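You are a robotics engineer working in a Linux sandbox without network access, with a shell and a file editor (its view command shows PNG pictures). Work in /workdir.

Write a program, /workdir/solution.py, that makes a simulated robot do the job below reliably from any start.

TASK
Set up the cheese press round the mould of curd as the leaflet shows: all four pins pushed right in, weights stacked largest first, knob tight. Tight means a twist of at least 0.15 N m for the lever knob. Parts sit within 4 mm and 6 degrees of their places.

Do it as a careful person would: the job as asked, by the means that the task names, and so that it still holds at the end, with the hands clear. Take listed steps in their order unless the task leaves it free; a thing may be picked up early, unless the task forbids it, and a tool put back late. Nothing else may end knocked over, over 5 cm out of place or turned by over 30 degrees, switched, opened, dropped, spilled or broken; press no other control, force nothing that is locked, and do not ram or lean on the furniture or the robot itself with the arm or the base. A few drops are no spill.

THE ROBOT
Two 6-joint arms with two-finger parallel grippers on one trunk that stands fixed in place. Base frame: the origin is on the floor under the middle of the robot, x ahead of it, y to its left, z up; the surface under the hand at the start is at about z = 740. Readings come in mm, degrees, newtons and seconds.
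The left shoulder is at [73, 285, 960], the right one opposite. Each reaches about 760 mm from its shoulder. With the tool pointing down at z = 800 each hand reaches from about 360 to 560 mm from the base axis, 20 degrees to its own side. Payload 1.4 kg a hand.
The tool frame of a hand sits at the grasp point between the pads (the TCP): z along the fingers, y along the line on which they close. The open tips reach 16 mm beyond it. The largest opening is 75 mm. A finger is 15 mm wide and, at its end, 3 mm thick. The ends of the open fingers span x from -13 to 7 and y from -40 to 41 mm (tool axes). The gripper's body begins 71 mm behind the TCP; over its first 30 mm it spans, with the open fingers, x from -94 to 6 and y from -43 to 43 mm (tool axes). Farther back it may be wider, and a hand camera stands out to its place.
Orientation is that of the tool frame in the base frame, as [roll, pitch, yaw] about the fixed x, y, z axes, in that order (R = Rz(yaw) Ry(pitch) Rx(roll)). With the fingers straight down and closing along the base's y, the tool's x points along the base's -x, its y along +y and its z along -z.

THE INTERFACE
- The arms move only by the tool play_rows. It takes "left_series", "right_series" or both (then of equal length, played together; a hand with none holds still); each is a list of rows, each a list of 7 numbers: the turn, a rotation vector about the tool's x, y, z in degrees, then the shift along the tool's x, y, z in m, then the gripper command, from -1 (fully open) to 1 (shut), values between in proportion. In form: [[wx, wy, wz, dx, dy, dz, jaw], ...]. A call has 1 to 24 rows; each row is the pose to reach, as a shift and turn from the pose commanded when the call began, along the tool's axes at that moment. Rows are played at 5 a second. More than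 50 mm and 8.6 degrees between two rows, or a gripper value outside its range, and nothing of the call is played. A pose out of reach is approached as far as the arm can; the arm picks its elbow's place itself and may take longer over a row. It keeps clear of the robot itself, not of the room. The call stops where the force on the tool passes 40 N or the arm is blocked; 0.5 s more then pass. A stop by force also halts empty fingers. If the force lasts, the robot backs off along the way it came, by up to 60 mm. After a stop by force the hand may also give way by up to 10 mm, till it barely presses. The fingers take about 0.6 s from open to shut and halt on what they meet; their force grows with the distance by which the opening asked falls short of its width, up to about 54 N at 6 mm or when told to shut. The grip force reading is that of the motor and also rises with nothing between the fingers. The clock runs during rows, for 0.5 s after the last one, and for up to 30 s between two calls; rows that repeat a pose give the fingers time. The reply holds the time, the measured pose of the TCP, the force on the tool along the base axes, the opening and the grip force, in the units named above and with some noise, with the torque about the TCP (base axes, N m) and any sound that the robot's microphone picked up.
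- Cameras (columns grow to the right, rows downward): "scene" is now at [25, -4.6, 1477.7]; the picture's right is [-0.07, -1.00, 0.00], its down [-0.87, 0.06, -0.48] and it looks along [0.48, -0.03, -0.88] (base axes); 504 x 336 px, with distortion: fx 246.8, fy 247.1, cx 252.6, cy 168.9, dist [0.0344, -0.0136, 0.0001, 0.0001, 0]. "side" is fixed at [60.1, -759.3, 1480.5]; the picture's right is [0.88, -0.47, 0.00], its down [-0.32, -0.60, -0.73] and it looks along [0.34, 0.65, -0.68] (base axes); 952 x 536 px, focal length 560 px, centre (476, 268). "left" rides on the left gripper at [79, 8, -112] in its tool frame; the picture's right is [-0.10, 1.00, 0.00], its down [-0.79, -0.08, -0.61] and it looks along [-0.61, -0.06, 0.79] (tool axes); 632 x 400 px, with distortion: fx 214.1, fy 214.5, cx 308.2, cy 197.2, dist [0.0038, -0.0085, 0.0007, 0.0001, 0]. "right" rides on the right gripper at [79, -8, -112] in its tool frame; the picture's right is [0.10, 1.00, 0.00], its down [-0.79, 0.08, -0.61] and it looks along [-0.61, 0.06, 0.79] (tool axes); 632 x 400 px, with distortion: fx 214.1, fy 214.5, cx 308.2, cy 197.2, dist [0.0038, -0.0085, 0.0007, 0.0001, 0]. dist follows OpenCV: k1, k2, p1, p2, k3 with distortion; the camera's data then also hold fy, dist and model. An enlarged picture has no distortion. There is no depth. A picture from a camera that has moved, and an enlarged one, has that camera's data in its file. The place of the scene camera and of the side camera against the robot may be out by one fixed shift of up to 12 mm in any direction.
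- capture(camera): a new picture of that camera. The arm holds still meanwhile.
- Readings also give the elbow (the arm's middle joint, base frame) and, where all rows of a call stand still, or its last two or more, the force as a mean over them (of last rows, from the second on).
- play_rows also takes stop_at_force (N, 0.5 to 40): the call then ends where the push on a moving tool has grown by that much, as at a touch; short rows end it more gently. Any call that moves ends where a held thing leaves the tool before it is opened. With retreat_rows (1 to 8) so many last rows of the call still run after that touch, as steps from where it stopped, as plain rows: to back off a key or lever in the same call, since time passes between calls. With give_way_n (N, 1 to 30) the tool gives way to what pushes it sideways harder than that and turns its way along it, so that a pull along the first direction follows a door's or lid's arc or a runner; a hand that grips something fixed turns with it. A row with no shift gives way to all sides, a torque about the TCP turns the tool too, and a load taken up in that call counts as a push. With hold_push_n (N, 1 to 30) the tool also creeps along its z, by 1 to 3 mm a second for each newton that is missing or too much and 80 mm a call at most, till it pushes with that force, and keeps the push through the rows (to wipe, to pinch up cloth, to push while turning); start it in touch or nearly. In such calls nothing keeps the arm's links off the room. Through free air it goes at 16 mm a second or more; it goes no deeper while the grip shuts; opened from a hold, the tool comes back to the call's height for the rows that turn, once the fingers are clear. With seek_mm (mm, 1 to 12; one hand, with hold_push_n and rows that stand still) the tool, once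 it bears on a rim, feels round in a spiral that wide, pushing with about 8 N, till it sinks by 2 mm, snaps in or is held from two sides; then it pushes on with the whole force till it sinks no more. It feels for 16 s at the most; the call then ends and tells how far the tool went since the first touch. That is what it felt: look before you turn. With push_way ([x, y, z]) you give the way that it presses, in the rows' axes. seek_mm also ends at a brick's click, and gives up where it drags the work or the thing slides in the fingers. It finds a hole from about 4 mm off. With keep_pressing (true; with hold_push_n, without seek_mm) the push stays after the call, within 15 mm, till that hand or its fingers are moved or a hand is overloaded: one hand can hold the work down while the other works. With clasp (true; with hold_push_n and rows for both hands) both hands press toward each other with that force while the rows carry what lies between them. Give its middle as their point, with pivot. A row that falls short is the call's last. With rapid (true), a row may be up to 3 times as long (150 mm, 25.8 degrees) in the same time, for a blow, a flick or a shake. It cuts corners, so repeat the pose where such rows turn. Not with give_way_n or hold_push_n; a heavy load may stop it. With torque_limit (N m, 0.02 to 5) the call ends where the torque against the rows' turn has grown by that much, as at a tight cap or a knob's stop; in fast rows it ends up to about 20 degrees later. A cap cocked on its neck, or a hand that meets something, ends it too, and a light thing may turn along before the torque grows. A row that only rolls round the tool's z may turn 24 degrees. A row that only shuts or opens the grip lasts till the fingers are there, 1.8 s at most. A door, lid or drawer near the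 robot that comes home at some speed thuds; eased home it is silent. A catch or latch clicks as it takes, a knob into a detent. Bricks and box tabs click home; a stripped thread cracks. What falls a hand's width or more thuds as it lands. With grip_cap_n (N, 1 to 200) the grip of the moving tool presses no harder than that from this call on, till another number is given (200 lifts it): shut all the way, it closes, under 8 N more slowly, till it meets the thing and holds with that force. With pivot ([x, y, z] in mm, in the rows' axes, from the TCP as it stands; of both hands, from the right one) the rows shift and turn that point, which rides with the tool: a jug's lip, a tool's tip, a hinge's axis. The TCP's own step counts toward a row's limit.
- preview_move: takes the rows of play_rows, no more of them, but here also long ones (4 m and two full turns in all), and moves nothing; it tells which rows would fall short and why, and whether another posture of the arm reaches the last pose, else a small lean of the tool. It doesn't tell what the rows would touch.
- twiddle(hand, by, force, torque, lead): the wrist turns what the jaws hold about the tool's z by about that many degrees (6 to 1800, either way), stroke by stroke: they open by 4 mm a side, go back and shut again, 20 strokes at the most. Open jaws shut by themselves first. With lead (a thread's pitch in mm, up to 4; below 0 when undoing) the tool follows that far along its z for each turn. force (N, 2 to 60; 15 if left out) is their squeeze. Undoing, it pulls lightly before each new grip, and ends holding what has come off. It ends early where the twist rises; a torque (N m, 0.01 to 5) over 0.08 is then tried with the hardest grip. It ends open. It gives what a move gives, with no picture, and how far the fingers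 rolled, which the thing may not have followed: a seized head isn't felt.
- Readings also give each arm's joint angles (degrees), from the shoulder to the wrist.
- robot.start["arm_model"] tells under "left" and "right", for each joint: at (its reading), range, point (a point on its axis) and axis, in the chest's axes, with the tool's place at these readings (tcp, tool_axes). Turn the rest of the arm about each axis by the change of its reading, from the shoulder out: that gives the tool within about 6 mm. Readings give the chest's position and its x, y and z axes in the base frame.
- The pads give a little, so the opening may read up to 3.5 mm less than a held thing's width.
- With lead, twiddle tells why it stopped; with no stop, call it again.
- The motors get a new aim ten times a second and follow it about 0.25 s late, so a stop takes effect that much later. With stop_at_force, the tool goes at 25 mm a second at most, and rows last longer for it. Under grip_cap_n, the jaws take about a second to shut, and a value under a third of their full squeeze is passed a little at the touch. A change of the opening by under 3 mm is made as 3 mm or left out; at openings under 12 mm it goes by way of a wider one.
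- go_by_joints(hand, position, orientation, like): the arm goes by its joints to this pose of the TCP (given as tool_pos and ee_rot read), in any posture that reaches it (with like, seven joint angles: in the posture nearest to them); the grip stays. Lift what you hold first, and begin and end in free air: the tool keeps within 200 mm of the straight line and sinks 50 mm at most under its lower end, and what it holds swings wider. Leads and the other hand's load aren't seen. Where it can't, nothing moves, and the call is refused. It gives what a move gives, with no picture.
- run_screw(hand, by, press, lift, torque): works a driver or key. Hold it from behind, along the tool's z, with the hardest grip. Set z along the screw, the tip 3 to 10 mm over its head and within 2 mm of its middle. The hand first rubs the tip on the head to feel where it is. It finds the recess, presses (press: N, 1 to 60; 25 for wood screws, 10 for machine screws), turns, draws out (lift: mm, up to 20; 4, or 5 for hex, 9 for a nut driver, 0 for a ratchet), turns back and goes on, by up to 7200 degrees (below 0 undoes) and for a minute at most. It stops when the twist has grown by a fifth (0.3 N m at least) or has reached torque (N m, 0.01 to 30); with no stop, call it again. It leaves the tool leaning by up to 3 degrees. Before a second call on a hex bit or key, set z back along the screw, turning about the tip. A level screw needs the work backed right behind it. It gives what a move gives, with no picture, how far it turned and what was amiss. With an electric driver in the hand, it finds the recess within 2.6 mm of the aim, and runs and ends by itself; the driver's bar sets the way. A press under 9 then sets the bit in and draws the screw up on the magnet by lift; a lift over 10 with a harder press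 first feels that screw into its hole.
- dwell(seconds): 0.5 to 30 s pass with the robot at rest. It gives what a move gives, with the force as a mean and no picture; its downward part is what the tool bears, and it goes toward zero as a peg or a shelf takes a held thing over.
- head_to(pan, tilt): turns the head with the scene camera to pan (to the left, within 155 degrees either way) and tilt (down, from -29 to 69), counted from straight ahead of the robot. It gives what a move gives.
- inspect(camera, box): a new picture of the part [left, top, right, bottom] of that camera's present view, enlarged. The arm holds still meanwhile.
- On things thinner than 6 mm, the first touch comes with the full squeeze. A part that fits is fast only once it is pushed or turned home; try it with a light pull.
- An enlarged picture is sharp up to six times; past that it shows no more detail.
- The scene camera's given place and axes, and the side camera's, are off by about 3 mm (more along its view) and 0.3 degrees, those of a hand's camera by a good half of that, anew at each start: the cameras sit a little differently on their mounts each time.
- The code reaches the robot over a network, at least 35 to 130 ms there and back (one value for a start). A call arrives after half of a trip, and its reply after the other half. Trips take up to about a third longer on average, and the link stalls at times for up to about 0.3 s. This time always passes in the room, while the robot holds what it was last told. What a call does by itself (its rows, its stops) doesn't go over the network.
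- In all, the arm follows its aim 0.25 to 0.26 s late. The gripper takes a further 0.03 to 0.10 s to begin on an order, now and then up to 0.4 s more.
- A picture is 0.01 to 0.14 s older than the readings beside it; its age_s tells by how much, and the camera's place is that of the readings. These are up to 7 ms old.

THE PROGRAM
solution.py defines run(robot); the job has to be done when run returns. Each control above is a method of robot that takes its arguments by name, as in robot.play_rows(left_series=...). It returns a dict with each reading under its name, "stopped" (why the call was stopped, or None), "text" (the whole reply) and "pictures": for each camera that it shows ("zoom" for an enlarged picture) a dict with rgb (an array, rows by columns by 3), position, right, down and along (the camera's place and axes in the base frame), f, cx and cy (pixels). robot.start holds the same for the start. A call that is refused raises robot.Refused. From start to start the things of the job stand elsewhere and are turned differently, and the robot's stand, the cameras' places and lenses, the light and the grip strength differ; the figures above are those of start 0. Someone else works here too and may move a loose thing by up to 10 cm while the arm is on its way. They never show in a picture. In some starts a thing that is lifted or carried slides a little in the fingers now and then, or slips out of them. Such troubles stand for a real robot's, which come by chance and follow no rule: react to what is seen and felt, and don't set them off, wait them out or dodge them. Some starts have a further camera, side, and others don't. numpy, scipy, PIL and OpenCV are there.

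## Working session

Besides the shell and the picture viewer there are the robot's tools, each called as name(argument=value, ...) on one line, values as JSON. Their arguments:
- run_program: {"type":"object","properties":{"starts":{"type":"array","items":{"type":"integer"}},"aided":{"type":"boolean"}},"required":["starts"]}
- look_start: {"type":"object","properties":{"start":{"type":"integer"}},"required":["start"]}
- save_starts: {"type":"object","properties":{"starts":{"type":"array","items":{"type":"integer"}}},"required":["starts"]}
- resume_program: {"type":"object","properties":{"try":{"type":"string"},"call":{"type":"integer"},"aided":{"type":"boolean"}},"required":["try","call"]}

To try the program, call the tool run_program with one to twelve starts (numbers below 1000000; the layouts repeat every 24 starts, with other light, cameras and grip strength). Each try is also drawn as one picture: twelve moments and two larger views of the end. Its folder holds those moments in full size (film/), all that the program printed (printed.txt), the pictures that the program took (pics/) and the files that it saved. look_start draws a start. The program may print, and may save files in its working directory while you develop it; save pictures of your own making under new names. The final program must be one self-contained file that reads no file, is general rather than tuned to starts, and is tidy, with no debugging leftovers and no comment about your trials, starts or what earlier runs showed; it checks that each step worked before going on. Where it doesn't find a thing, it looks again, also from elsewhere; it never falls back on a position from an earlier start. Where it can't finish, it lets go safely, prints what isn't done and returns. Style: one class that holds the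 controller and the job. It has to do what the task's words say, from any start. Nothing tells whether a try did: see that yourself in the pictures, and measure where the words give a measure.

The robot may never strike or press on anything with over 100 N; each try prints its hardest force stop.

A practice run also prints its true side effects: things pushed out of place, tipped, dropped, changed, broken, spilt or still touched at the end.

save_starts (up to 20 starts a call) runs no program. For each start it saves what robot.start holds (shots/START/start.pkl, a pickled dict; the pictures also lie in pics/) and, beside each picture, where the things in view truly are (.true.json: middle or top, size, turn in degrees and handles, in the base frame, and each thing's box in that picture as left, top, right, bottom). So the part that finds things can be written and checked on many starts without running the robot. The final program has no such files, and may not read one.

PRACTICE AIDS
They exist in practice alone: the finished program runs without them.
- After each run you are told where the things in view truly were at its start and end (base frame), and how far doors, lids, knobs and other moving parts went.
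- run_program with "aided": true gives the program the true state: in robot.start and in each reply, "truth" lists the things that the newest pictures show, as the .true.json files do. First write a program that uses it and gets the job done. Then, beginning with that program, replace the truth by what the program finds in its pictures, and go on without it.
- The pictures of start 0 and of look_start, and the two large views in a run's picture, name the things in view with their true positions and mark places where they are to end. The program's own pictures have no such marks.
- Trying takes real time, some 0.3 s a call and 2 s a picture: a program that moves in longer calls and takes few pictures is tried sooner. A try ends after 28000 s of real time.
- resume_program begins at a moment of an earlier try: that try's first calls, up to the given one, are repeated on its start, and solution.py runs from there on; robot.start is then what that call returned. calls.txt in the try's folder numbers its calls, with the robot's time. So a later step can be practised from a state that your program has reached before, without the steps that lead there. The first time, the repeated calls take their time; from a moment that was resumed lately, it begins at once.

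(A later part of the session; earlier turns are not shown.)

View /workdir/v/a.png

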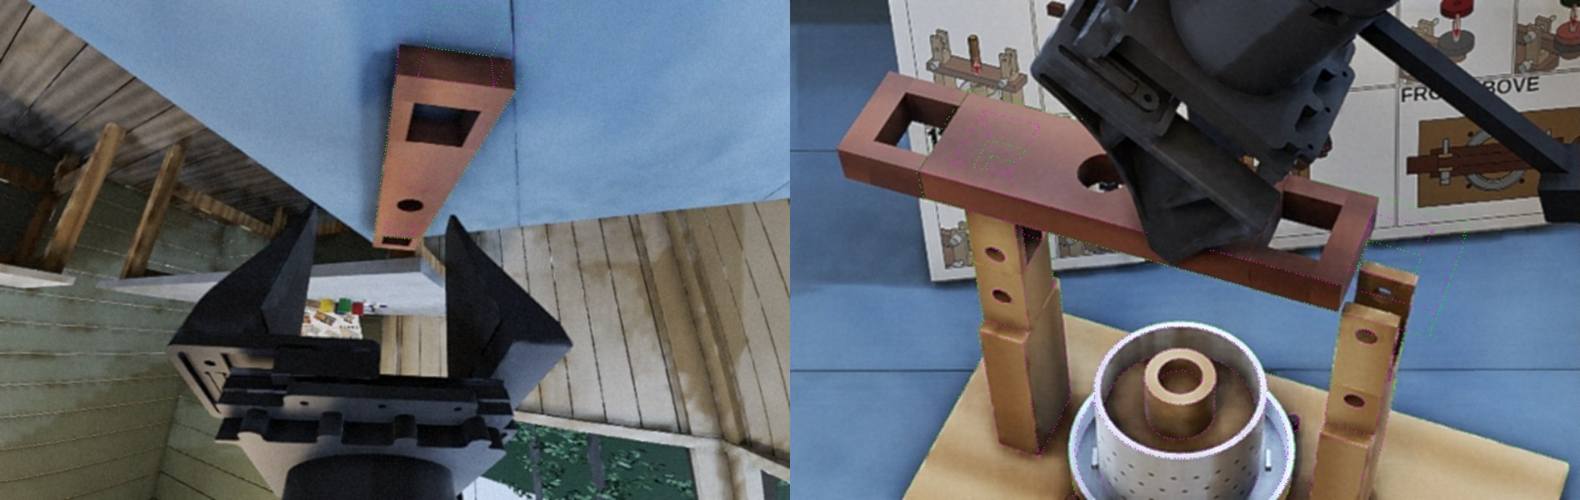

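```bash
cd /workdir && wc -l src/*.py && cat src/a_geom.py src/b_parts.py
```

```text
   239 src/a_geom.py
    92 src/b_parts.py
   204 src/c_vision.py
   117 src/d_arm.py
   432 src/e_plan.py
   205 src/f_search.py
   320 src/g_control.py
   493 src/h_job.py
  2102 total
"""Sets up a lever cheese press with two soft arms.

The parts are known by their shapes. Their outlines are fitted to the pictures of the head's camera to lay
out the table, and to those of the hands' cameras to tell where a hand and what it holds truly are.
Lengths are in mm, poses are 4 x 4 matrices in the base frame, angles are in degrees unless said otherwise.
"""
import contextlib
import functools
import itertools
from types import SimpleNamespace as Record

import cv2
import numpy as np
from scipy.ndimage import distance_transform_edt
from scipy.sparse.csgraph import dijkstra
from scipy.spatial import ConvexHull
from scipy.spatial.transform import Rotation

X, Y, Z = np.eye(3)
TABLE = 740.0
Trouble = type("Trouble", (Exception,), {"__doc__": "A step went wrong and has to be taken up anew."})


# ---------------------------------------------------------------------------------------------- poses

def unit(v):
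    return v / (np.linalg.norm(v, axis=-1, keepdims=True) + 1e-12)


def turn(vector):
    """The matrix of a rotation vector given in degrees."""
    return cv2.Rodrigues(np.radians(np.asarray(vector, float)))[0]


def turn_of(matrix):
    return Rotation.from_matrix(matrix[:3, :3]).as_rotvec(degrees=True)


def pose(position=(0, 0, 0), rotation=None):
    result = np.eye(4)
    result[:3, 3] = position
    if rotation is not None:
        result[:3, :3] = rotation
    return result


def upright(position, yaw=0.0):
    return pose(position, turn(Z * yaw))


def inverse(a):
    return pose(-a[:3, :3].T @ a[:3, 3], a[:3, :3].T)


def carry(a, points):
    return np.asarray(points, float) @ a[:3, :3].T + a[:3, 3]


def shifted(a, by):
    return pose(a[:3, 3] + by, a[:3, :3])


def about(centre, vector):
    """The motion that turns by a rotation vector about a point."""
    rotation = turn(vector)
    return pose(centre - rotation @ centre, rotation)


def between(a, b, share):
    return pose(a[:3, 3] + share * (b[:3, 3] - a[:3, 3]), turn(share * turn_of(b @ inverse(a))) @ a[:3, :3])


def apart(a, b):
    """The distance and the angle between two poses."""
    return np.linalg.norm(a[:3, 3] - b[:3, 3]), np.linalg.norm(turn_of(a @ inverse(b)))


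def bearing(vector):
    return np.degrees(np.arctan2(vector[1], vector[0]))


def wrap(angle, period=360.0):
    return (angle + period / 2) % period - period / 2


def angle_between(a, b):
    return np.degrees(np.arccos(np.clip(unit(a) @ unit(b), -1, 1)))


# --------------------------------------------------------------------------------------------- shapes

# Colours are given against the table's: brightness, red over blue and green over both, in logarithms.
COLOURS = dict(table=(0, 0, 0), room=(0.2, 0.4, 0.03), wood=(0, 0.6, 0.04), brown=(-0.3, 0.57, -0.14),
               white=(0, 0.35, 0), steel=(0.15, 0.17, -0.03), black=(-0.45, 0.06, -0.05),
               red=(-0.2, 0.7, -0.42), green=(-0.2, 0.04, 0.33), yellow=(0.12, 0.62, 0.16),
               shiny=(0.15, 0.17, -0.03))
COLOUR = {name: index for index, name in enumerate(COLOURS)}


def hull(corners, colour="black"):
    planes = np.unique(ConvexHull(corners).equations.round(6), axis=0)
    return Record(planes=planes, corners=np.asarray(corners, float), colour=COLOUR[colour], straight=False, rounded=0)


def block(x, y, z, colour="black", rounded=0.0):
    """A box by its spans; a single number is a width about zero."""
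    spans = [sorted(s) if np.ndim(s) else [-s / 2, s / 2] for s in (x, y, z)]
    planes = np.array([[*(sign * axis), -sign * span[sign > 0]]
                       for axis, span in zip(np.eye(3), spans) for sign in (-1, 1)])
    return Record(planes=planes, corners=np.array(list(itertools.product(*spans)), float),
                  colour=COLOUR[colour], straight=True, rounded=rounded)


def rod(radius, span, colour="black", at=(0, 0, 0), axis=Z, rounded=(0, 0)):
    """A cylinder along an axis through a point; the rims of its two ends may be rounded."""
    side = Y if axis[0] else X
    frame = pose(at, np.c_[side, np.cross(axis, side), axis])
    corners = carry(frame, [turn(Z * angle) @ (radius, 0, z) for angle in range(0, 360, 18) for z in span])
    return Record(planes=None, radius=radius, span=span, frame=frame, back=inverse(frame), rounded=rounded,
                  corners=corners, colour=COLOUR[colour])


def piece_distance(piece, points):
    if piece.planes is not None:
        over = piece.planes[:, :3] @ points.T + piece.planes[:, 3:]
        if not piece.straight:
            return over.max(0)
    else:
        x, y, z = piece.back[:3, :3] @ points.T + piece.back[:3, 3:]
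        over = np.array([np.sqrt(x * x + y * y) - piece.radius, np.maximum(piece.span[0] - z, z - piece.span[1])])
    return np.sqrt((np.maximum(over, 0) ** 2).sum(0)) + np.minimum(over.max(0), 0)


def distance(form, points):
    """The signed distance of points from a shape, in the shape's own axes."""
    result = np.min([piece_distance(piece, points) for piece in form.pieces], axis=0)
    for cut in form.cuts:
        result = np.maximum(result, -piece_distance(cut, points))
    return result


def piece_crossing(piece, origin, rays):
    """Where rays enter and leave a convex piece; they miss it where entering comes later."""
    if piece.planes is not None:
        rate = piece.planes[:, :3] @ rays.T + 1e-12
        at = -(piece.planes @ np.r_[origin, 1])[:, None] / rate
        return np.where(rate < 0, at, -np.inf).max(0), np.where(rate > 0, at, np.inf).min(0)
    start, way = carry(piece.back, origin), piece.back[:3, :3] @ rays.T + 1e-12
    square, along = (way[:2] ** 2).sum(0), start[:2] @ way[:2]
    gap = along ** 2 - square * (start[:2] @ start[:2] - piece.radius ** 2)
    root = np.sqrt(np.maximum(gap, 0))
    ends = (np.array(piece.span)[:, None] - start[2]) / way[2]
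    enter, leave = np.maximum((-along - root) / square, ends.min(0)), np.minimum((root - along) / square, ends.max(0))
    return np.where(gap > 0, enter, np.inf), leave


def cast(things, origin, rays):
    """How far each unit ray goes, and the colour that it meets."""
    reach = np.where(rays[:, 2] < -0.05, (TABLE - origin[2]) / np.minimum(rays[:, 2], -0.05), 1e4)
    colour = np.where(reach < 1e4, COLOUR["table"], COLOUR["room"])
    reach = np.full(len(rays), 1e4)
    for thing in things:
        form, start, way = thing.form, carry(inverse(thing.pose), origin), rays @ thing.pose[:3, :3]
        toward = form.centre - start
        near = np.flatnonzero(toward @ toward - (way @ toward) ** 2 < form.radius ** 2)
        if not len(near):
            continue
        way = way[near]
        gaps = [piece_crossing(cut, start, way) for cut in form.cuts]
        for piece in form.pieces:
            enter, leave = piece_crossing(piece, start, way)
            for gap_in, gap_out in gaps:
                enter = np.where((gap_in <= enter) & (enter < gap_out), gap_out, enter)
            first = (enter < leave) & (enter > 0) & (enter < reach[near])
            reach[near[first]], colour[near[first]] = enter[first], piece.colour
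    return reach, colour


def steps(low, high, spacing):
    count = max(1, round((high - low) / spacing))
    return low + (np.arange(count) + 0.5) * (high - low) / count


def piece_edges(piece, spacing):
    """Points on a piece's edges, each with the edge's direction, its two faces' normals and its rounding."""
    rows = []
    if piece.planes is None:
        axes = piece.frame[:3, :3]
        for end, rounded, face in zip(piece.span, piece.rounded, (-Z, Z)):
            for angle in steps(0, 2 * np.pi, min(spacing / piece.radius, 0.3)):
                out = np.array([np.cos(angle), np.sin(angle), 0])
                rows.append(np.r_[carry(piece.frame, out * piece.radius + Z * end), axes @ np.cross(Z, out),
                                  axes @ out, axes @ face, rounded])
    else:
        touching = np.abs(piece.corners @ piece.planes[:, :3].T + piece.planes[:, 3]) < 1e-2
        for i, j in itertools.combinations(range(len(piece.planes)), 2):
            ends, faces = piece.corners[touching[:, i] & touching[:, j]], piece.planes[[i, j], :3]
            if len(ends) == 2 and faces[0] @ faces[1] < 0.8:
                way, length = unit(ends[1] - ends[0]), np.linalg.norm(ends[1] - ends[0])
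                rows += [np.r_[ends[0] + along * way, way, *faces, piece.rounded] for along in steps(0, length, spacing)]
    return np.array(rows, float).reshape(-1, 13)


def shape(pieces, cuts=(), rims=(), spacing=1.5):
    """A solid made of pieces less cuts, with points along its true edges; rims add only their edges.

    It is searched for by the colours of its first two pieces.
    """
    form = Record(pieces=list(pieces), cuts=list(cuts), spacing=spacing, colours={piece.colour for piece in pieces[:2]})
    corners = np.vstack([piece.corners for piece in pieces])
    form.low, form.high = corners.min(0), corners.max(0)
    form.centre, form.radius = (form.low + form.high) / 2, np.linalg.norm(form.high - form.low) / 2
    rows = np.vstack([piece_edges(piece, spacing) for piece in [*pieces, *cuts, *rims]])
    filled = sum(distance(form, rows[:, :3] + 0.2 * (i * rows[:, 6:9] + j * rows[:, 9:12])) < 0
                 for i in (-1, 1) for j in (-1, 1))
    rows[filled != 1, 12] = 0
    form.edges = rows[filled % 2 == 1]
    return form


def outline(form, eye):
    """A shape's edges as seen from the eye: points as if sharp, points as rounded, and directions."""
    sharp, tangent, rounded = form.edges[:, :3], form.edges[:, 3:6], form.edges[:, 12:]
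    corner = form.edges[:, 6:9] + form.edges[:, 9:12]
    grazing = unit(np.cross(sharp - eye, tangent))
    lean = (grazing * corner).sum(1, keepdims=True)
    bulge = np.where(np.abs(lean) > 1, grazing * np.sign(lean), unit(corner))
    rows = [np.c_[sharp, sharp + rounded * (bulge - corner), tangent][((np.abs(lean) > 1) | (rounded < 2))[:, 0]]]
    for piece in form.pieces:
        if piece.planes is None:
            local, axes = carry(piece.back, eye), piece.frame[:3, :3]
            spread = np.arccos(min(piece.radius / (np.hypot(*local[:2]) + 1e-9), 1))
            heights = steps(piece.span[0] + piece.rounded[0], piece.span[1] - piece.rounded[1], form.spacing)
            for angle in np.arctan2(local[1], local[0]) + np.array([-spread, spread]):
                out = np.array([np.cos(angle), np.sin(angle), 0])
                line = carry(piece.frame, out * piece.radius + np.outer(heights, Z))
                line = line[np.abs(distance(form, line + 0.2 * axes @ out) - 0.2) < 0.1]
                rows.append(np.c_[line, line, np.tile(axes[:, 2], (len(line), 1))])
    return np.split(np.vstack(rows), 3, axis=1)


# ---------------------------------------------------------------------------------------------- parts
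# Each part has its origin in the middle of its underside. The frame's x runs toward the long end of its base,
# and its front, where the pins go in, faces its -y. A pin has its origin in its middle, and x toward its tip.

BASE_TOP, SHOULDER, POST_TOP = 30.0, 134.0, 220.0
POSTS, AXIS = (-115.0, 55.0), -30.0
HOLES = ((POSTS[0], 158.0), (POSTS[1], 158.0), (POSTS[0], 188.5), (POSTS[1], 206.8))
PIVOT, SPINDLE, LEVER_HEIGHT = -93.8, 141.2, 20.0
THREAD_START, THREAD_END = 75.0, 68.0  # the knob's underside above the lever's
WEIGHTS = dict(black=28.0, red=25.0, green=22.0, yellow=19.0)
MASS = dict(frame=1.1, pan=0.12, mould=0.25, follower=0.05, bar=0.11, pin=0.04, plunger=0.02, lever=0.15, knob=0.03,
            black=0.22, red=0.17, green=0.13, yellow=0.1)
MASS_CENTRE = dict(frame=(-6, 0, 33), lever=(-12, 0, 12), pin=(-14, 0, 0))
FINGER = np.array([(-62, -84, 27), (-38, -38, 20), (-8, -16, 7.5), (16, -4, 2.5)])  # z, least x and thickness


def frame_shape():
    pieces, cuts, rims = [block(320, 150, (0, BASE_TOP), "wood", 3.0)], [], []
    for x, floor in zip(POSTS, (178, 167.5)):
        span = (x - 12, x + 12)
        pieces += [block(span, 44, (BASE_TOP, SHOULDER), "wood", 1.2), block(span, 30, (SHOULDER, floor), "wood", 0.3)]
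        pieces += [block(span, (9 * side, 15 * side), (floor, POST_TOP), "wood", 0.3) for side in (-1, 1)]
    pieces += [rod(4, (BASE_TOP, 36.4), "brown", (AXIS + i, j, 0), rounded=(0, 1.9))
               for i, j in itertools.product((-44.7, 44.7), repeat=2)]
    for x, z in HOLES:
        cuts.append(rod(4.7, (-30, 30), at=(x, 0, z), axis=Y))
        rims += [rod(4.7, (-half, half), at=(x, 0, z), axis=Y) for half in (9, 15)]
    return shape(pieces, cuts, rims, spacing=2.0)


def cup_shape(radius, height, floor, colour, floor_colour):
    inner = radius - 3.2
    return shape([rod(inner, (1, floor + 1), floor_colour), rod(radius, (0, height), colour)],
                 [rod(inner, (floor, 99))], [rod(inner, (-9, height))])


def bar_shape():
    holes = [[rod(10.6, z)] + [block((x - 12.6, x + 12.6), 31.2, z) for x in (-85, 85)] for z in ((-9, 30), (0, 18))]
    return shape([block(220, 50, (0, 18), "brown", 0.3)], *holes)


def lever_shape():
    beam, end = (0, LEVER_HEIGHT), (SPINDLE, 0, 0)
    return shape([block((-157.5, -106.8), 30, (0, 36), "brown", 1.5), block((-106.8, SPINDLE), 16, beam, "brown", 1.0),
                  block((-81.2, -73.2), 26, beam, "brown", 1.0), rod(16, beam, "brown", end),
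                  rod(5, (LEVER_HEIGHT, 68), "steel", end), rod(4, (68, 82), "steel", end, rounded=(0, 0.7))],
                 *[[rod(4.6, (-half, half), at=(PIVOT, 0, 10), axis=Y)] for half in (20, 8)])


def knob_shape():
    lobes = [rod(5.05, (17, 29), at=turn(Z * angle) @ X * 11.65, rounded=(1, 1)) for angle in range(0, 360, 60)]
    return shape([rod(8.7, (0, 17)), rod(13.8, (17, 29), rounded=(1, 1)), *lobes], spacing=1.0)


def pin_shape():
    """The tip's edge is counted several times over, as it tells more than the long sides."""
    form = shape([rod(8, (-35, -21.5), "steel", axis=X, rounded=(0.9, 0.9)),
                  rod(4, (-21.5, 35), "shiny", axis=X, rounded=(0, 1.9))], spacing=1.0)
    form.edges = np.repeat(form.edges, np.where(form.edges[:, 0] > 30, 5, 1), axis=0)
    return form


SHAPES = dict(
    frame=frame_shape(), bar=bar_shape(), lever=lever_shape(), pin=pin_shape(), knob=knob_shape(),
    pan=cup_shape(58, 20, 4, "steel", "steel"), mould=cup_shape(42, 70, 40, "white", "wood"),
    follower=shape([rod(38, (0, 10), "wood", rounded=(1.4, 1.4)), rod(17, (10, 42), "wood")],
                   [rod(10.6, (32, 99))], [rod(10.6, (-9, 42))]),
    plunger=shape([rod(10, (0, 74), "wood", rounded=(1.7, 1.7))]),
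    rack=shape([block((-20, 34), 165, (0, 4), "wood")]),
    leaflet=shape([hull([(x + back, y, z) for y in (-210, 210) for x, z in ((0, 0), (140, 263)) for back in span], colour)
                   for span, colour in (((0, 4), "white"), ((4, 8), "wood"))], spacing=6.0),
    unseen=shape([block((360, 900), 1600, (TABLE, 965))], spacing=500),
    robot=shape([block((-95, 168), 856, (780, 848)), rod(45, (840, 1500), at=(-45, 0, 0)),
                 *[rod(50, (840, 1010), at=(60, y, 0)) for y in (-300, 300)]], spacing=500),
    **{name: shape([rod(radius, (0, 12), name)], [rod(5.6, (-9, 20))], [rod(5.6, (0, 12))], spacing=1.0)
       for name, radius in WEIGHTS.items()})


RACK_PLACES = [pose((0, y, 9)) for y in (-62.3, -20.8, 20.8, 62.3)]
SHAPES["full rack"] = shape([block((-20, 34), 165, (0, 4), "wood")] + [
    rod(radius, span, "steel", place[:3, 3], X) for place in RACK_PLACES for radius, span in ((8, (-35, -21.5)), (4, (-21.5, 35)))])


def hand_shape(opening, spacing=50.0):
    """The fingers and the gripper's body in tool axes."""
    pieces = [block((-94, 6), 86, (-101, -71)), block((-94, 6), opening + 54, (-74, -62))]
    for side in (-1, 1):
        rings = [[(x, side * (opening / 2 + y), z) for x in (low, 6) for y in (0, thick)] for z, low, thick in FINGER]
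        pieces += [hull(near + far) for near, far in zip(rings, rings[1:])]
    return shape(pieces, spacing=spacing)
```

```bash
cd /workdir && cat src/g_control.py
```

```text
# ------------------------------------------------------------------------------------------ the robot

ORDER = ("pan", "mould", "follower", "bar", "pin0", "pin1", "plunger", "lever", "pin2", "pin3", *WEIGHTS, "knob")
LEADS = dict(bar=[(-85, 0, 0), (85, 0, 0)], lever=[(PIVOT, 0, 0), (PIVOT + POSTS[1] - POSTS[0], 0, 0)], pin=[(35, 0, 0)])
PECKS = np.array([0.55 * np.sqrt(k) * np.array([np.cos(2.4 * k), np.sin(2.4 * k)]) for k in range(10)])
SEATED = dict(pin=(1.0, (4, 0.4, 0.4)), knob=((1, 1, 20), (1, 1, 3)))  # how a seated part may be turned and shifted
# The ways in which a held part may have moved: turns and shifts in tool axes, and how much better each has to fit.
SLIPS = ((0.5, 0.5, 0), (0.3, (4, 0.7, 4), 0.06), ((1, 7, 2), 0.3, 0.06), ((3.7, 9.7, 5.2), (6.7, 2.2, 6.7), 0.16))
HIDING = ("bar", "lever")  # parts that hide their seats from the hand that holds them
ROOMS = (32.0, 18.0)  # the room to be left about a part that is laid down: as wished for, and at the least
GATE = 3.0  # how far before the rim of its seat a part is lined up
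LEAST_RUN = np.array([0.5, 0.8, 0.8, 1, 1, 1])
SOFT_GRIP = 8.0  # the squeeze (N) that lets a pin swivel into line with its hole
TIGHT = 0.27  # the twist (N m) at which the knob is left
SURE, CERTAIN = 0.62, 0.9  # the scores from which a search counts as a find, and from which it goes no further
ATTEMPTS = 8


class CheesePress:
    """The controller of the two arms, and the job."""

    def __init__(self, robot):
        self.robot, start = robot, robot.start
        self.parts, self.fixtures = {}, [Record(kind="robot", form=SHAPES["robot"], pose=pose())]
        self.head, self.head_fault, self.table = None, pose(), None
        self.arms = [make_arm(name, start["arm_model"][name], np.array(start["chest position"]))
                     for name in ("left", "right")]
        for arm in self.arms:
            arm.command = self.read_pose(start, arm)
            arm.motor = arm.link = angles_for(arm, arm.command)
            arm.opening, arm.jaw, arm.held, arm.centre, arm.lens_shift = 75.0, -1.0, None, np.zeros(3), np.zeros(3)
            self.calibrate_lens(arm, start["pictures"][arm.name], start)

    @property
    def things(self):
        return [part for part in self.parts.values() if part.pose is not None] + self.fixtures

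    def others(self, *left_out):
        return [thing for thing in self.things if not any(thing is other for other in left_out)]

    # ---- moving an arm

    @staticmethod
    def read_pose(reply, arm):
        rotation = Rotation.from_euler("xyz", reply[f"{arm.name}_ee_rot"], degrees=True)
        return pose(reply[f"{arm.name}_tool_pos"], rotation.as_matrix())

    def note(self, reply, mover=None, path=()):
        """Takes in a reply's readings; the links follow the motors through the play along the mover's path."""
        for arm in self.arms:
            motor = angles_for(arm, self.read_pose(reply, arm))
            for angles in [*(path + motor - path[-1] if arm is mover else ()), motor]:
                arm.link = np.clip(arm.link, angles - PLAY, angles + PLAY)
            moved = np.linalg.norm(motor - arm.motor)
            kept = np.r_[np.full(6, np.exp(-moved / 30)), np.ones(15)]
            arm.faults.mean *= kept
            arm.faults.cov *= np.outer(kept, kept)
            loosen(arm.faults, 0.2 * np.sqrt(1 - kept[:6] ** 2))
            arm.motor, arm.opening = motor, reply[f"{arm.name}_opening"]
            if arm.held:
                arm.held.pose = self.tool(arm) @ arm.in_hand
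        for arm in self.arms:
            if arm.held and (arm.opening < 0.2 * arm.width or "left the tool" in str(reply["stopped"])):
                part, arm.held = arm.held, None
                part.lost = True
                self.load(arm)
                raise Trouble(f"the {part.kind} slipped out of the fingers")
        return reply

    @staticmethod
    def fault(arm, angles):
        return fault_rates(arm, angles, arm.drag.mean[12], arm.centre) @ arm.faults.mean

    def angles(self, arm):
        """Where the joints truly stand."""
        return arm.link + self.fault(arm, arm.link)

    def tool(self, arm):
        return tool_at(arm, self.angles(arm))

    def play(self, arm, commands, **limits):
        """Sends joint angles as rows, with more rows between them where a step would be too long."""
        tools, last, reply = [], arm.command, None
        for tool in tool_at(arm, np.clip(commands, arm.limits[:, 0] + 0.8, arm.limits[:, 1] - 0.8)):
            length, angle = apart(last, tool)
            count = int(max(length / 48, angle / 8.3)) + 1
            tools += [between(last, tool, k / count) for k in range(1, count + 1)]
            last = tool
        for first in range(0, len(tools), 24):
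            moves = [inverse(arm.command) @ tool for tool in tools[first:first + 24]]
            rows = [[*map(float, turn_of(move)), *map(float, move[:3, 3] / 1000), arm.jaw] for move in moves]
            reply = self.robot.play_rows(**{f"{arm.name}_series": rows}, **limits)
            arm.command = arm.command @ moves[-1]
            arm.command[:3, :3] = turn(turn_of(arm.command))
            if reply["stopped"]:
                arm.command = self.read_pose(reply, arm)
                break
            if "out of reach" in reply["text"]:
                self.pin_down(arm, reply)
                raise Trouble(f"the {arm.name} arm fell short")
        return reply

    def pin_down(self, arm, reply):
        """Makes the pose that an arm has got to its commanded one, after a call that ended at an unknown row."""
        arm.command = self.read_pose(reply, arm)
        try:
            reply = self.robot.go_by_joints(hand=arm.name, position=reply[f"{arm.name}_tool_pos"],
                                            orientation=reply[f"{arm.name}_ee_rot"], like=reply[f"{arm.name}_joint angles"])
        except self.robot.Refused:
            loosen(arm.drag, FRICTION)
        self.note(reply)

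    def drive(self, arm, path, push=None, free=True, **limits):
        """Follows true joint angles, leading each joint by its friction, play and sag; free moves refine those.

        A push is a force, or one for each step, that the tool is to exert on top of that, with its point of the tool.
        """
        if not np.isfinite(path).all():
            raise Trouble(f"the {arm.name} arm can't reach")
        links = path - self.fault(arm, path - self.fault(arm, path))
        link, way, motors, ways = arm.link, np.zeros(6), [], []
        for goal in links:
            moving = (np.abs(goal - link) > 0.04) | ((goal - link) * way > 0)
            link, way = np.where(moving, goal, link), np.where(moving, np.sign(goal - link), way)
            motors.append(np.where(way == 0, arm.motor, link + way * PLAY))
            ways.append(way)
        motors, ways = np.array(motors), np.array(ways)
        per_kg = torques(arm, path, 9.81 * Z, arm.centre) / STIFFNESS
        commands = motors + arm.drag.mean[:6] + ways * arm.drag.mean[6:12] + per_kg * arm.drag.mean[12]
        if push is not None:
            commands += torques(arm, path, *push) / STIFFNESS
        travel = np.linalg.norm(motors[-1] - arm.motor)
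        reply = self.play(arm, [*commands, commands[-1]], **limits)
        self.note(reply, None if reply["stopped"] else arm, motors)
        if free and reply["stopped"]:
            raise Trouble(f"the {arm.name} arm was {reply['stopped']}")
        loosen(arm.drag, np.r_[np.full(6, min(0.04 + 0.012 * travel, 0.35)), FRICTION * min(0.02 + 0.004 * travel, 0.12)])
        if free and way.any():
            rates = np.c_[np.eye(6), np.diag(way), per_kg[-1]][way != 0]
            miss, doubt = (motors[-1] - arm.motor)[way != 0], rates @ arm.drag.cov @ rates.T + 0.015 * np.eye(len(rates))
            gain = arm.drag.cov @ rates.T @ np.linalg.inv(doubt) * min(25 / (miss @ np.linalg.solve(doubt, miss) + 1e-6), 1)
            arm.drag.mean += gain @ miss
            arm.drag.cov -= gain @ rates @ arm.drag.cov
            arm.drag.mean[6:12] = np.clip(arm.drag.mean[6:12], 0.3 * FRICTION, 2.5 * FRICTION)
        return reply

    def slide(self, arm, tool, step=12.0, **how):
        """Takes the tool straight to a pose, slowing down at the end."""
        path = line(arm, self.tool(arm), tool, step)
        last = path[-2] if len(path) > 1 else self.angles(arm)
        self.drive(arm, np.vstack([path[:-1], last + np.outer((0.6, 0.9, 1), path[-1] - last)]), **how)

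    def back_off(self, arm, shift):
        """Shifts the tool as far along a straight line as the arm allows."""
        path = line(arm, self.tool(arm), shifted(self.tool(arm), shift))
        count = np.argmin(np.r_[leeway(arm, path) > min(2, leeway(arm, self.angles(arm))), False])
        if count:
            self.slide(arm, tool_at(arm, path[count - 1]))

    def withdraw(self, arm):
        """Backs the hand out of a tight place, along the roomiest of a few straight ways."""
        tool, spheres, things = self.tool(arm), self.spheres(arm), self.others(arm.held)
        shifts = [HOVER * unit(up * Z - back * tool[:3, 2]) for up, back in ((1, 0), (1, 1), (0, 1), (-0.7, 1))]
        paths = [line(arm, tool, shifted(tool, shift), 8) for shift in shifts]
        rooms = [room_for(arm, path, spheres, things).mean() if leeway(arm, path).min() > 0 else -99 for path in paths]
        self.back_off(arm, shifts[np.argmax(rooms)])

    def run_up(self, arm, tool, way):
        """Comes to a pose along a way from a little farther back, so that friction holds each joint from a known side."""
        goal = angles_for(arm, tool)
        run = goal - angles_for(arm, shifted(tool, -14 * way))
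        run = np.where(run < -0.1, -1, 1) * np.maximum(np.abs(run), LEAST_RUN)
        back = line(arm, self.tool(arm), tool_at(arm, goal - run))
        self.drive(arm, np.vstack([back, goal - np.outer((1, 0.88, 0.65, 0.42, 0.22, 0.08, 0), run)]))

    def approach(self, arm, tool, way, tolerance, points=(PAD,), tries=3):
        """Repeats the run-up till points of the tool come to their places; a miss along the way counts less."""
        for _ in range(tries):
            self.run_up(arm, tool, way)
            misses = carry(tool, points) - carry(self.tool(arm), points)
            if np.linalg.norm(misses - 0.7 * np.outer(misses @ way, way), axis=1).max() < tolerance:
                break

    def plunge(self, arm, shift):
        """Goes on slowly from a run-up, with every joint led as it is."""
        tool = self.tool(arm)
        path = line(arm, tool, shifted(tool, shift), 1.6) - self.angles(arm)
        self.note(self.play(arm, angles_for(arm, arm.command) + np.vstack([path, path[-1]])))

    def spheres(self, arm, opening=None):
        rows = hand_spheres(arm, max(arm.opening, opening or 0))
        return np.vstack([rows, part_spheres(arm.held.form, arm.in_hand)]) if arm.held else rows

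    def travel(self, arm, tool, opening=None):
        """Takes the tool to a pose along a free way, with empty jaws going to an opening meanwhile."""
        goal, spheres = angles_for(arm, tool), self.spheres(arm, opening)
        level = arm.in_hand[:3, 2] if arm.held and arm.held.kind == "mould" and not toppled(arm.held) else None
        if leeway(arm, goal) < 1:
            raise Trouble(f"the {arm.name} arm can't reach")
        for seed in range(4):
            corners = route(arm, self.angles(arm), goal, spheres, self.others(arm.held), level, seed)
            if corners is not None:
                break
        else:
            raise Trouble(f"no free way for the {arm.name} arm")
        if opening:
            arm.jaw = 1 - opening / 37.5
        path = spread_out(arm, corners, 30 if arm.held else 38)
        path = np.vstack([path[0], path, path[-1], path[-1]])
        self.drive(arm, (path[:-2] + 2 * path[1:-1] + path[2:]) / 4)

    def rest(self, arm, rows=1, **limits):
        """Takes the lead off the joints, so that the arm stays where it is without pressing on anything."""
        self.drive(arm, np.array([self.angles(arm)] * rows), free=False, **limits)

    def set_jaws(self, arm, opening, **limits):
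        arm.jaw = 1 - min(opening, 75) / 37.5
        self.rest(arm, 5, **limits)

    @staticmethod
    def parked(arm):
        return arm.side * arm.motor[0] > 80 and tool_at(arm, arm.motor)[2, 3] > 950

    def park(self, arm):
        if not self.parked(arm):
            self.travel(arm, aim((60, arm.side * 560, 980), arm.side * 90, 10), 75)

    # ---- looking

    def calibrate_lens(self, arm, picture, reply):
        """Finds how far a hand's camera sits from where it is said to, from the open fingers in its picture."""
        view, tool = make_view(picture), self.read_pose(reply, arm)
        arm.lens = copy_at(view, inverse(tool) @ view.pose)
        fingers = Record(form=hand_shape(reply[f"{arm.name}_opening"] - 1.3, 1.0), pose=tool.copy())
        fingers.form.edges = fingers.form.edges[fingers.form.edges[:, 2] > -30]
        fit([view], [fingers], [freedom([fingers], tool[:3, 3], 0, 2)], rough=1, widths=(4, 2.5))
        if fingers.support > 0.4:
            arm.lens_shift = -carry(inverse(tool), fingers.pose[:3, 3])

    def hand_view(self, arm, points=None):
        """A picture from a hand, enlarged round the points if any are given, placed where the hand truly is."""
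        if points is None:
            view = make_view(self.robot.capture(camera=arm.name)["pictures"][arm.name])
        else:
            box = zoom_box(copy_at(arm.lens, self.tool(arm) @ arm.lens.pose), points, 0.25)
            view = make_view(self.robot.inspect(camera=arm.name, box=box)["pictures"]["zoom"])
        read = tool_at(arm, arm.motor)
        view.pose = self.tool(arm) @ pose(arm.lens_shift) @ inverse(read) @ view.pose
        return view

    def press_parts(self):
        return [part for part in self.parts.values() if part.mounted]

    def follow_slip(self, part, views, hand):
        """Moves the held part in the fingers if the pictures show it clearly better elsewhere."""
        best, around = Record(merit=-1), [hand, *self.others(part)]
        for turns, shifts, handicap in SLIPS[:2] if part.kind == "pin" and len(views) == 1 else SLIPS:
            handicap *= 1 if len(views) > 1 else 2
            if best.merit < 0.8 - handicap:
                trial = copy_at(part, part.pose)
                loose = freedom([trial], carry(hand.pose, PAD), turns, shifts, hand.pose[:3, :3])
                fit(views[::-1], [trial], [loose], around, handicap > 0, (4, 2.5))
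                trial.merit = trial.support - handicap
                best = trial if trial.merit > best.merit else best
        part.pose = best.pose

    def look(self, arm, focus=None, spots=(), seated=False, width=1.0, tries=3):
        """Fits the hand, what it holds and the things about it to new pictures from that hand.

        The part in focus is searched for more widely, and in all directions if it has just been seated.
        Spots, each a set of points, ask for enlarged pictures; then only the press counts beside the held part.
        Where the pictures don't bear the result out, the hand's place is doubted more and the look is repeated.
        """
        views = [self.hand_view(arm)] + [self.hand_view(arm, points) for points in spots]
        loosen(arm.faults, np.full(6, 0.12))
        hand = Record(kind="hand", form=hand_shape(arm.opening), pose=self.tool(arm))
        before, press, held = hand.pose.copy(), self.press_parts(), [arm.held] * bool(arm.held)
        rates = joint_rates(arm, arm.link) @ fault_rates(arm, arm.link, arm.drag.mean[12], arm.centre)
        prior = rates @ arm.faults.cov @ rates.T
        modes = np.linalg.cholesky(prior)
        freedoms = [Record(members=[*views, hand, *held], centre=before[:3, 3], modes=modes)]
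        loose = [thing for thing in self.others(*press, *held) if (thing is focus if spots else thing.kind not in UNMODELLED)]
        if held:
            self.follow_slip(arm.held, views, hand)
        if focus:
            turns, shifts = (0, 0, min(300 / focus.form.radius, 8)), (3, 3, 0)
            if focus.askew:
                turns, shifts = (3, 3, turns[2]), 3
            if seated:
                turns, shifts = SEATED.get(focus.kind, (1.5, (1.5, 1.5, 3)))
            freedoms.append(freedom(press if focus.mounted and not seated else [focus], carry(focus.pose, focus.form.centre),
                                    width * np.array(turns), width * np.array(shifts),
                                    focus.pose[:3, :3] if seated else np.eye(3)))
        rough = len(freedoms)
        freedoms += [freedom(held, carry(before, PAD), 0.5, 0.5)] * len(held)
        freedoms += [freedom([thing], thing.pose[:3, 3], (0, 0, 0.4), (0.8, 0.8, 0)) for thing in loose if thing is not focus]
        freedoms += [freedom([part], part.pose[:3, 3], 0, (0.6, 0.6, 0)) for part in press[1:] if part is not focus]
        if press and not spots:
            freedoms.append(freedom(press, press[0].pose[:3, 3], (0, 0, 0.4), (0.8, 0.8, 0)))
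        if held and spots and arm.held.kind in HIDING:
            above = self.head_view(carry(arm.held.pose, list(itertools.product((-120, 120), (-30, 30), (-70, 30)))))
            fit([above], press, [freedom([above], before[:3, 3], 0.3, 4)], [hand, *held], 1, (6, 3))
            views.insert(0, above)
            freedoms.append(freedom([above], before[:3, 3], 0.3, 4))
        posterior = modes @ fit(views, press + held + loose, freedoms, [hand, self.fixtures[0]], rough, (6, 4, 2.5))[:6, :6] @ modes.T
        gain = arm.faults.cov @ rates.T @ np.linalg.inv(prior)
        for _ in range(3):
            now = self.tool(arm)
            arm.faults.mean += gain @ np.r_[turn_of(hand.pose @ inverse(now)), (hand.pose - now)[:3, 3]]
        arm.faults.cov -= gain @ (prior - posterior) @ gain.T
        if held:
            arm.in_hand = inverse(hand.pose) @ arm.held.pose
        seen, support = np.reshape([(thing.seen, thing.support) for thing in press + loose if thing is not focus], (-1, 2)).T
        if tries > 1 and seen.sum() > 150 and seen @ support < 0.33 * seen.sum():
            loosen(arm.faults, np.full(6, 1.5), 6)
            return self.look(arm, focus, spots, seated, width, tries - 1)
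        return views, [hand]
```

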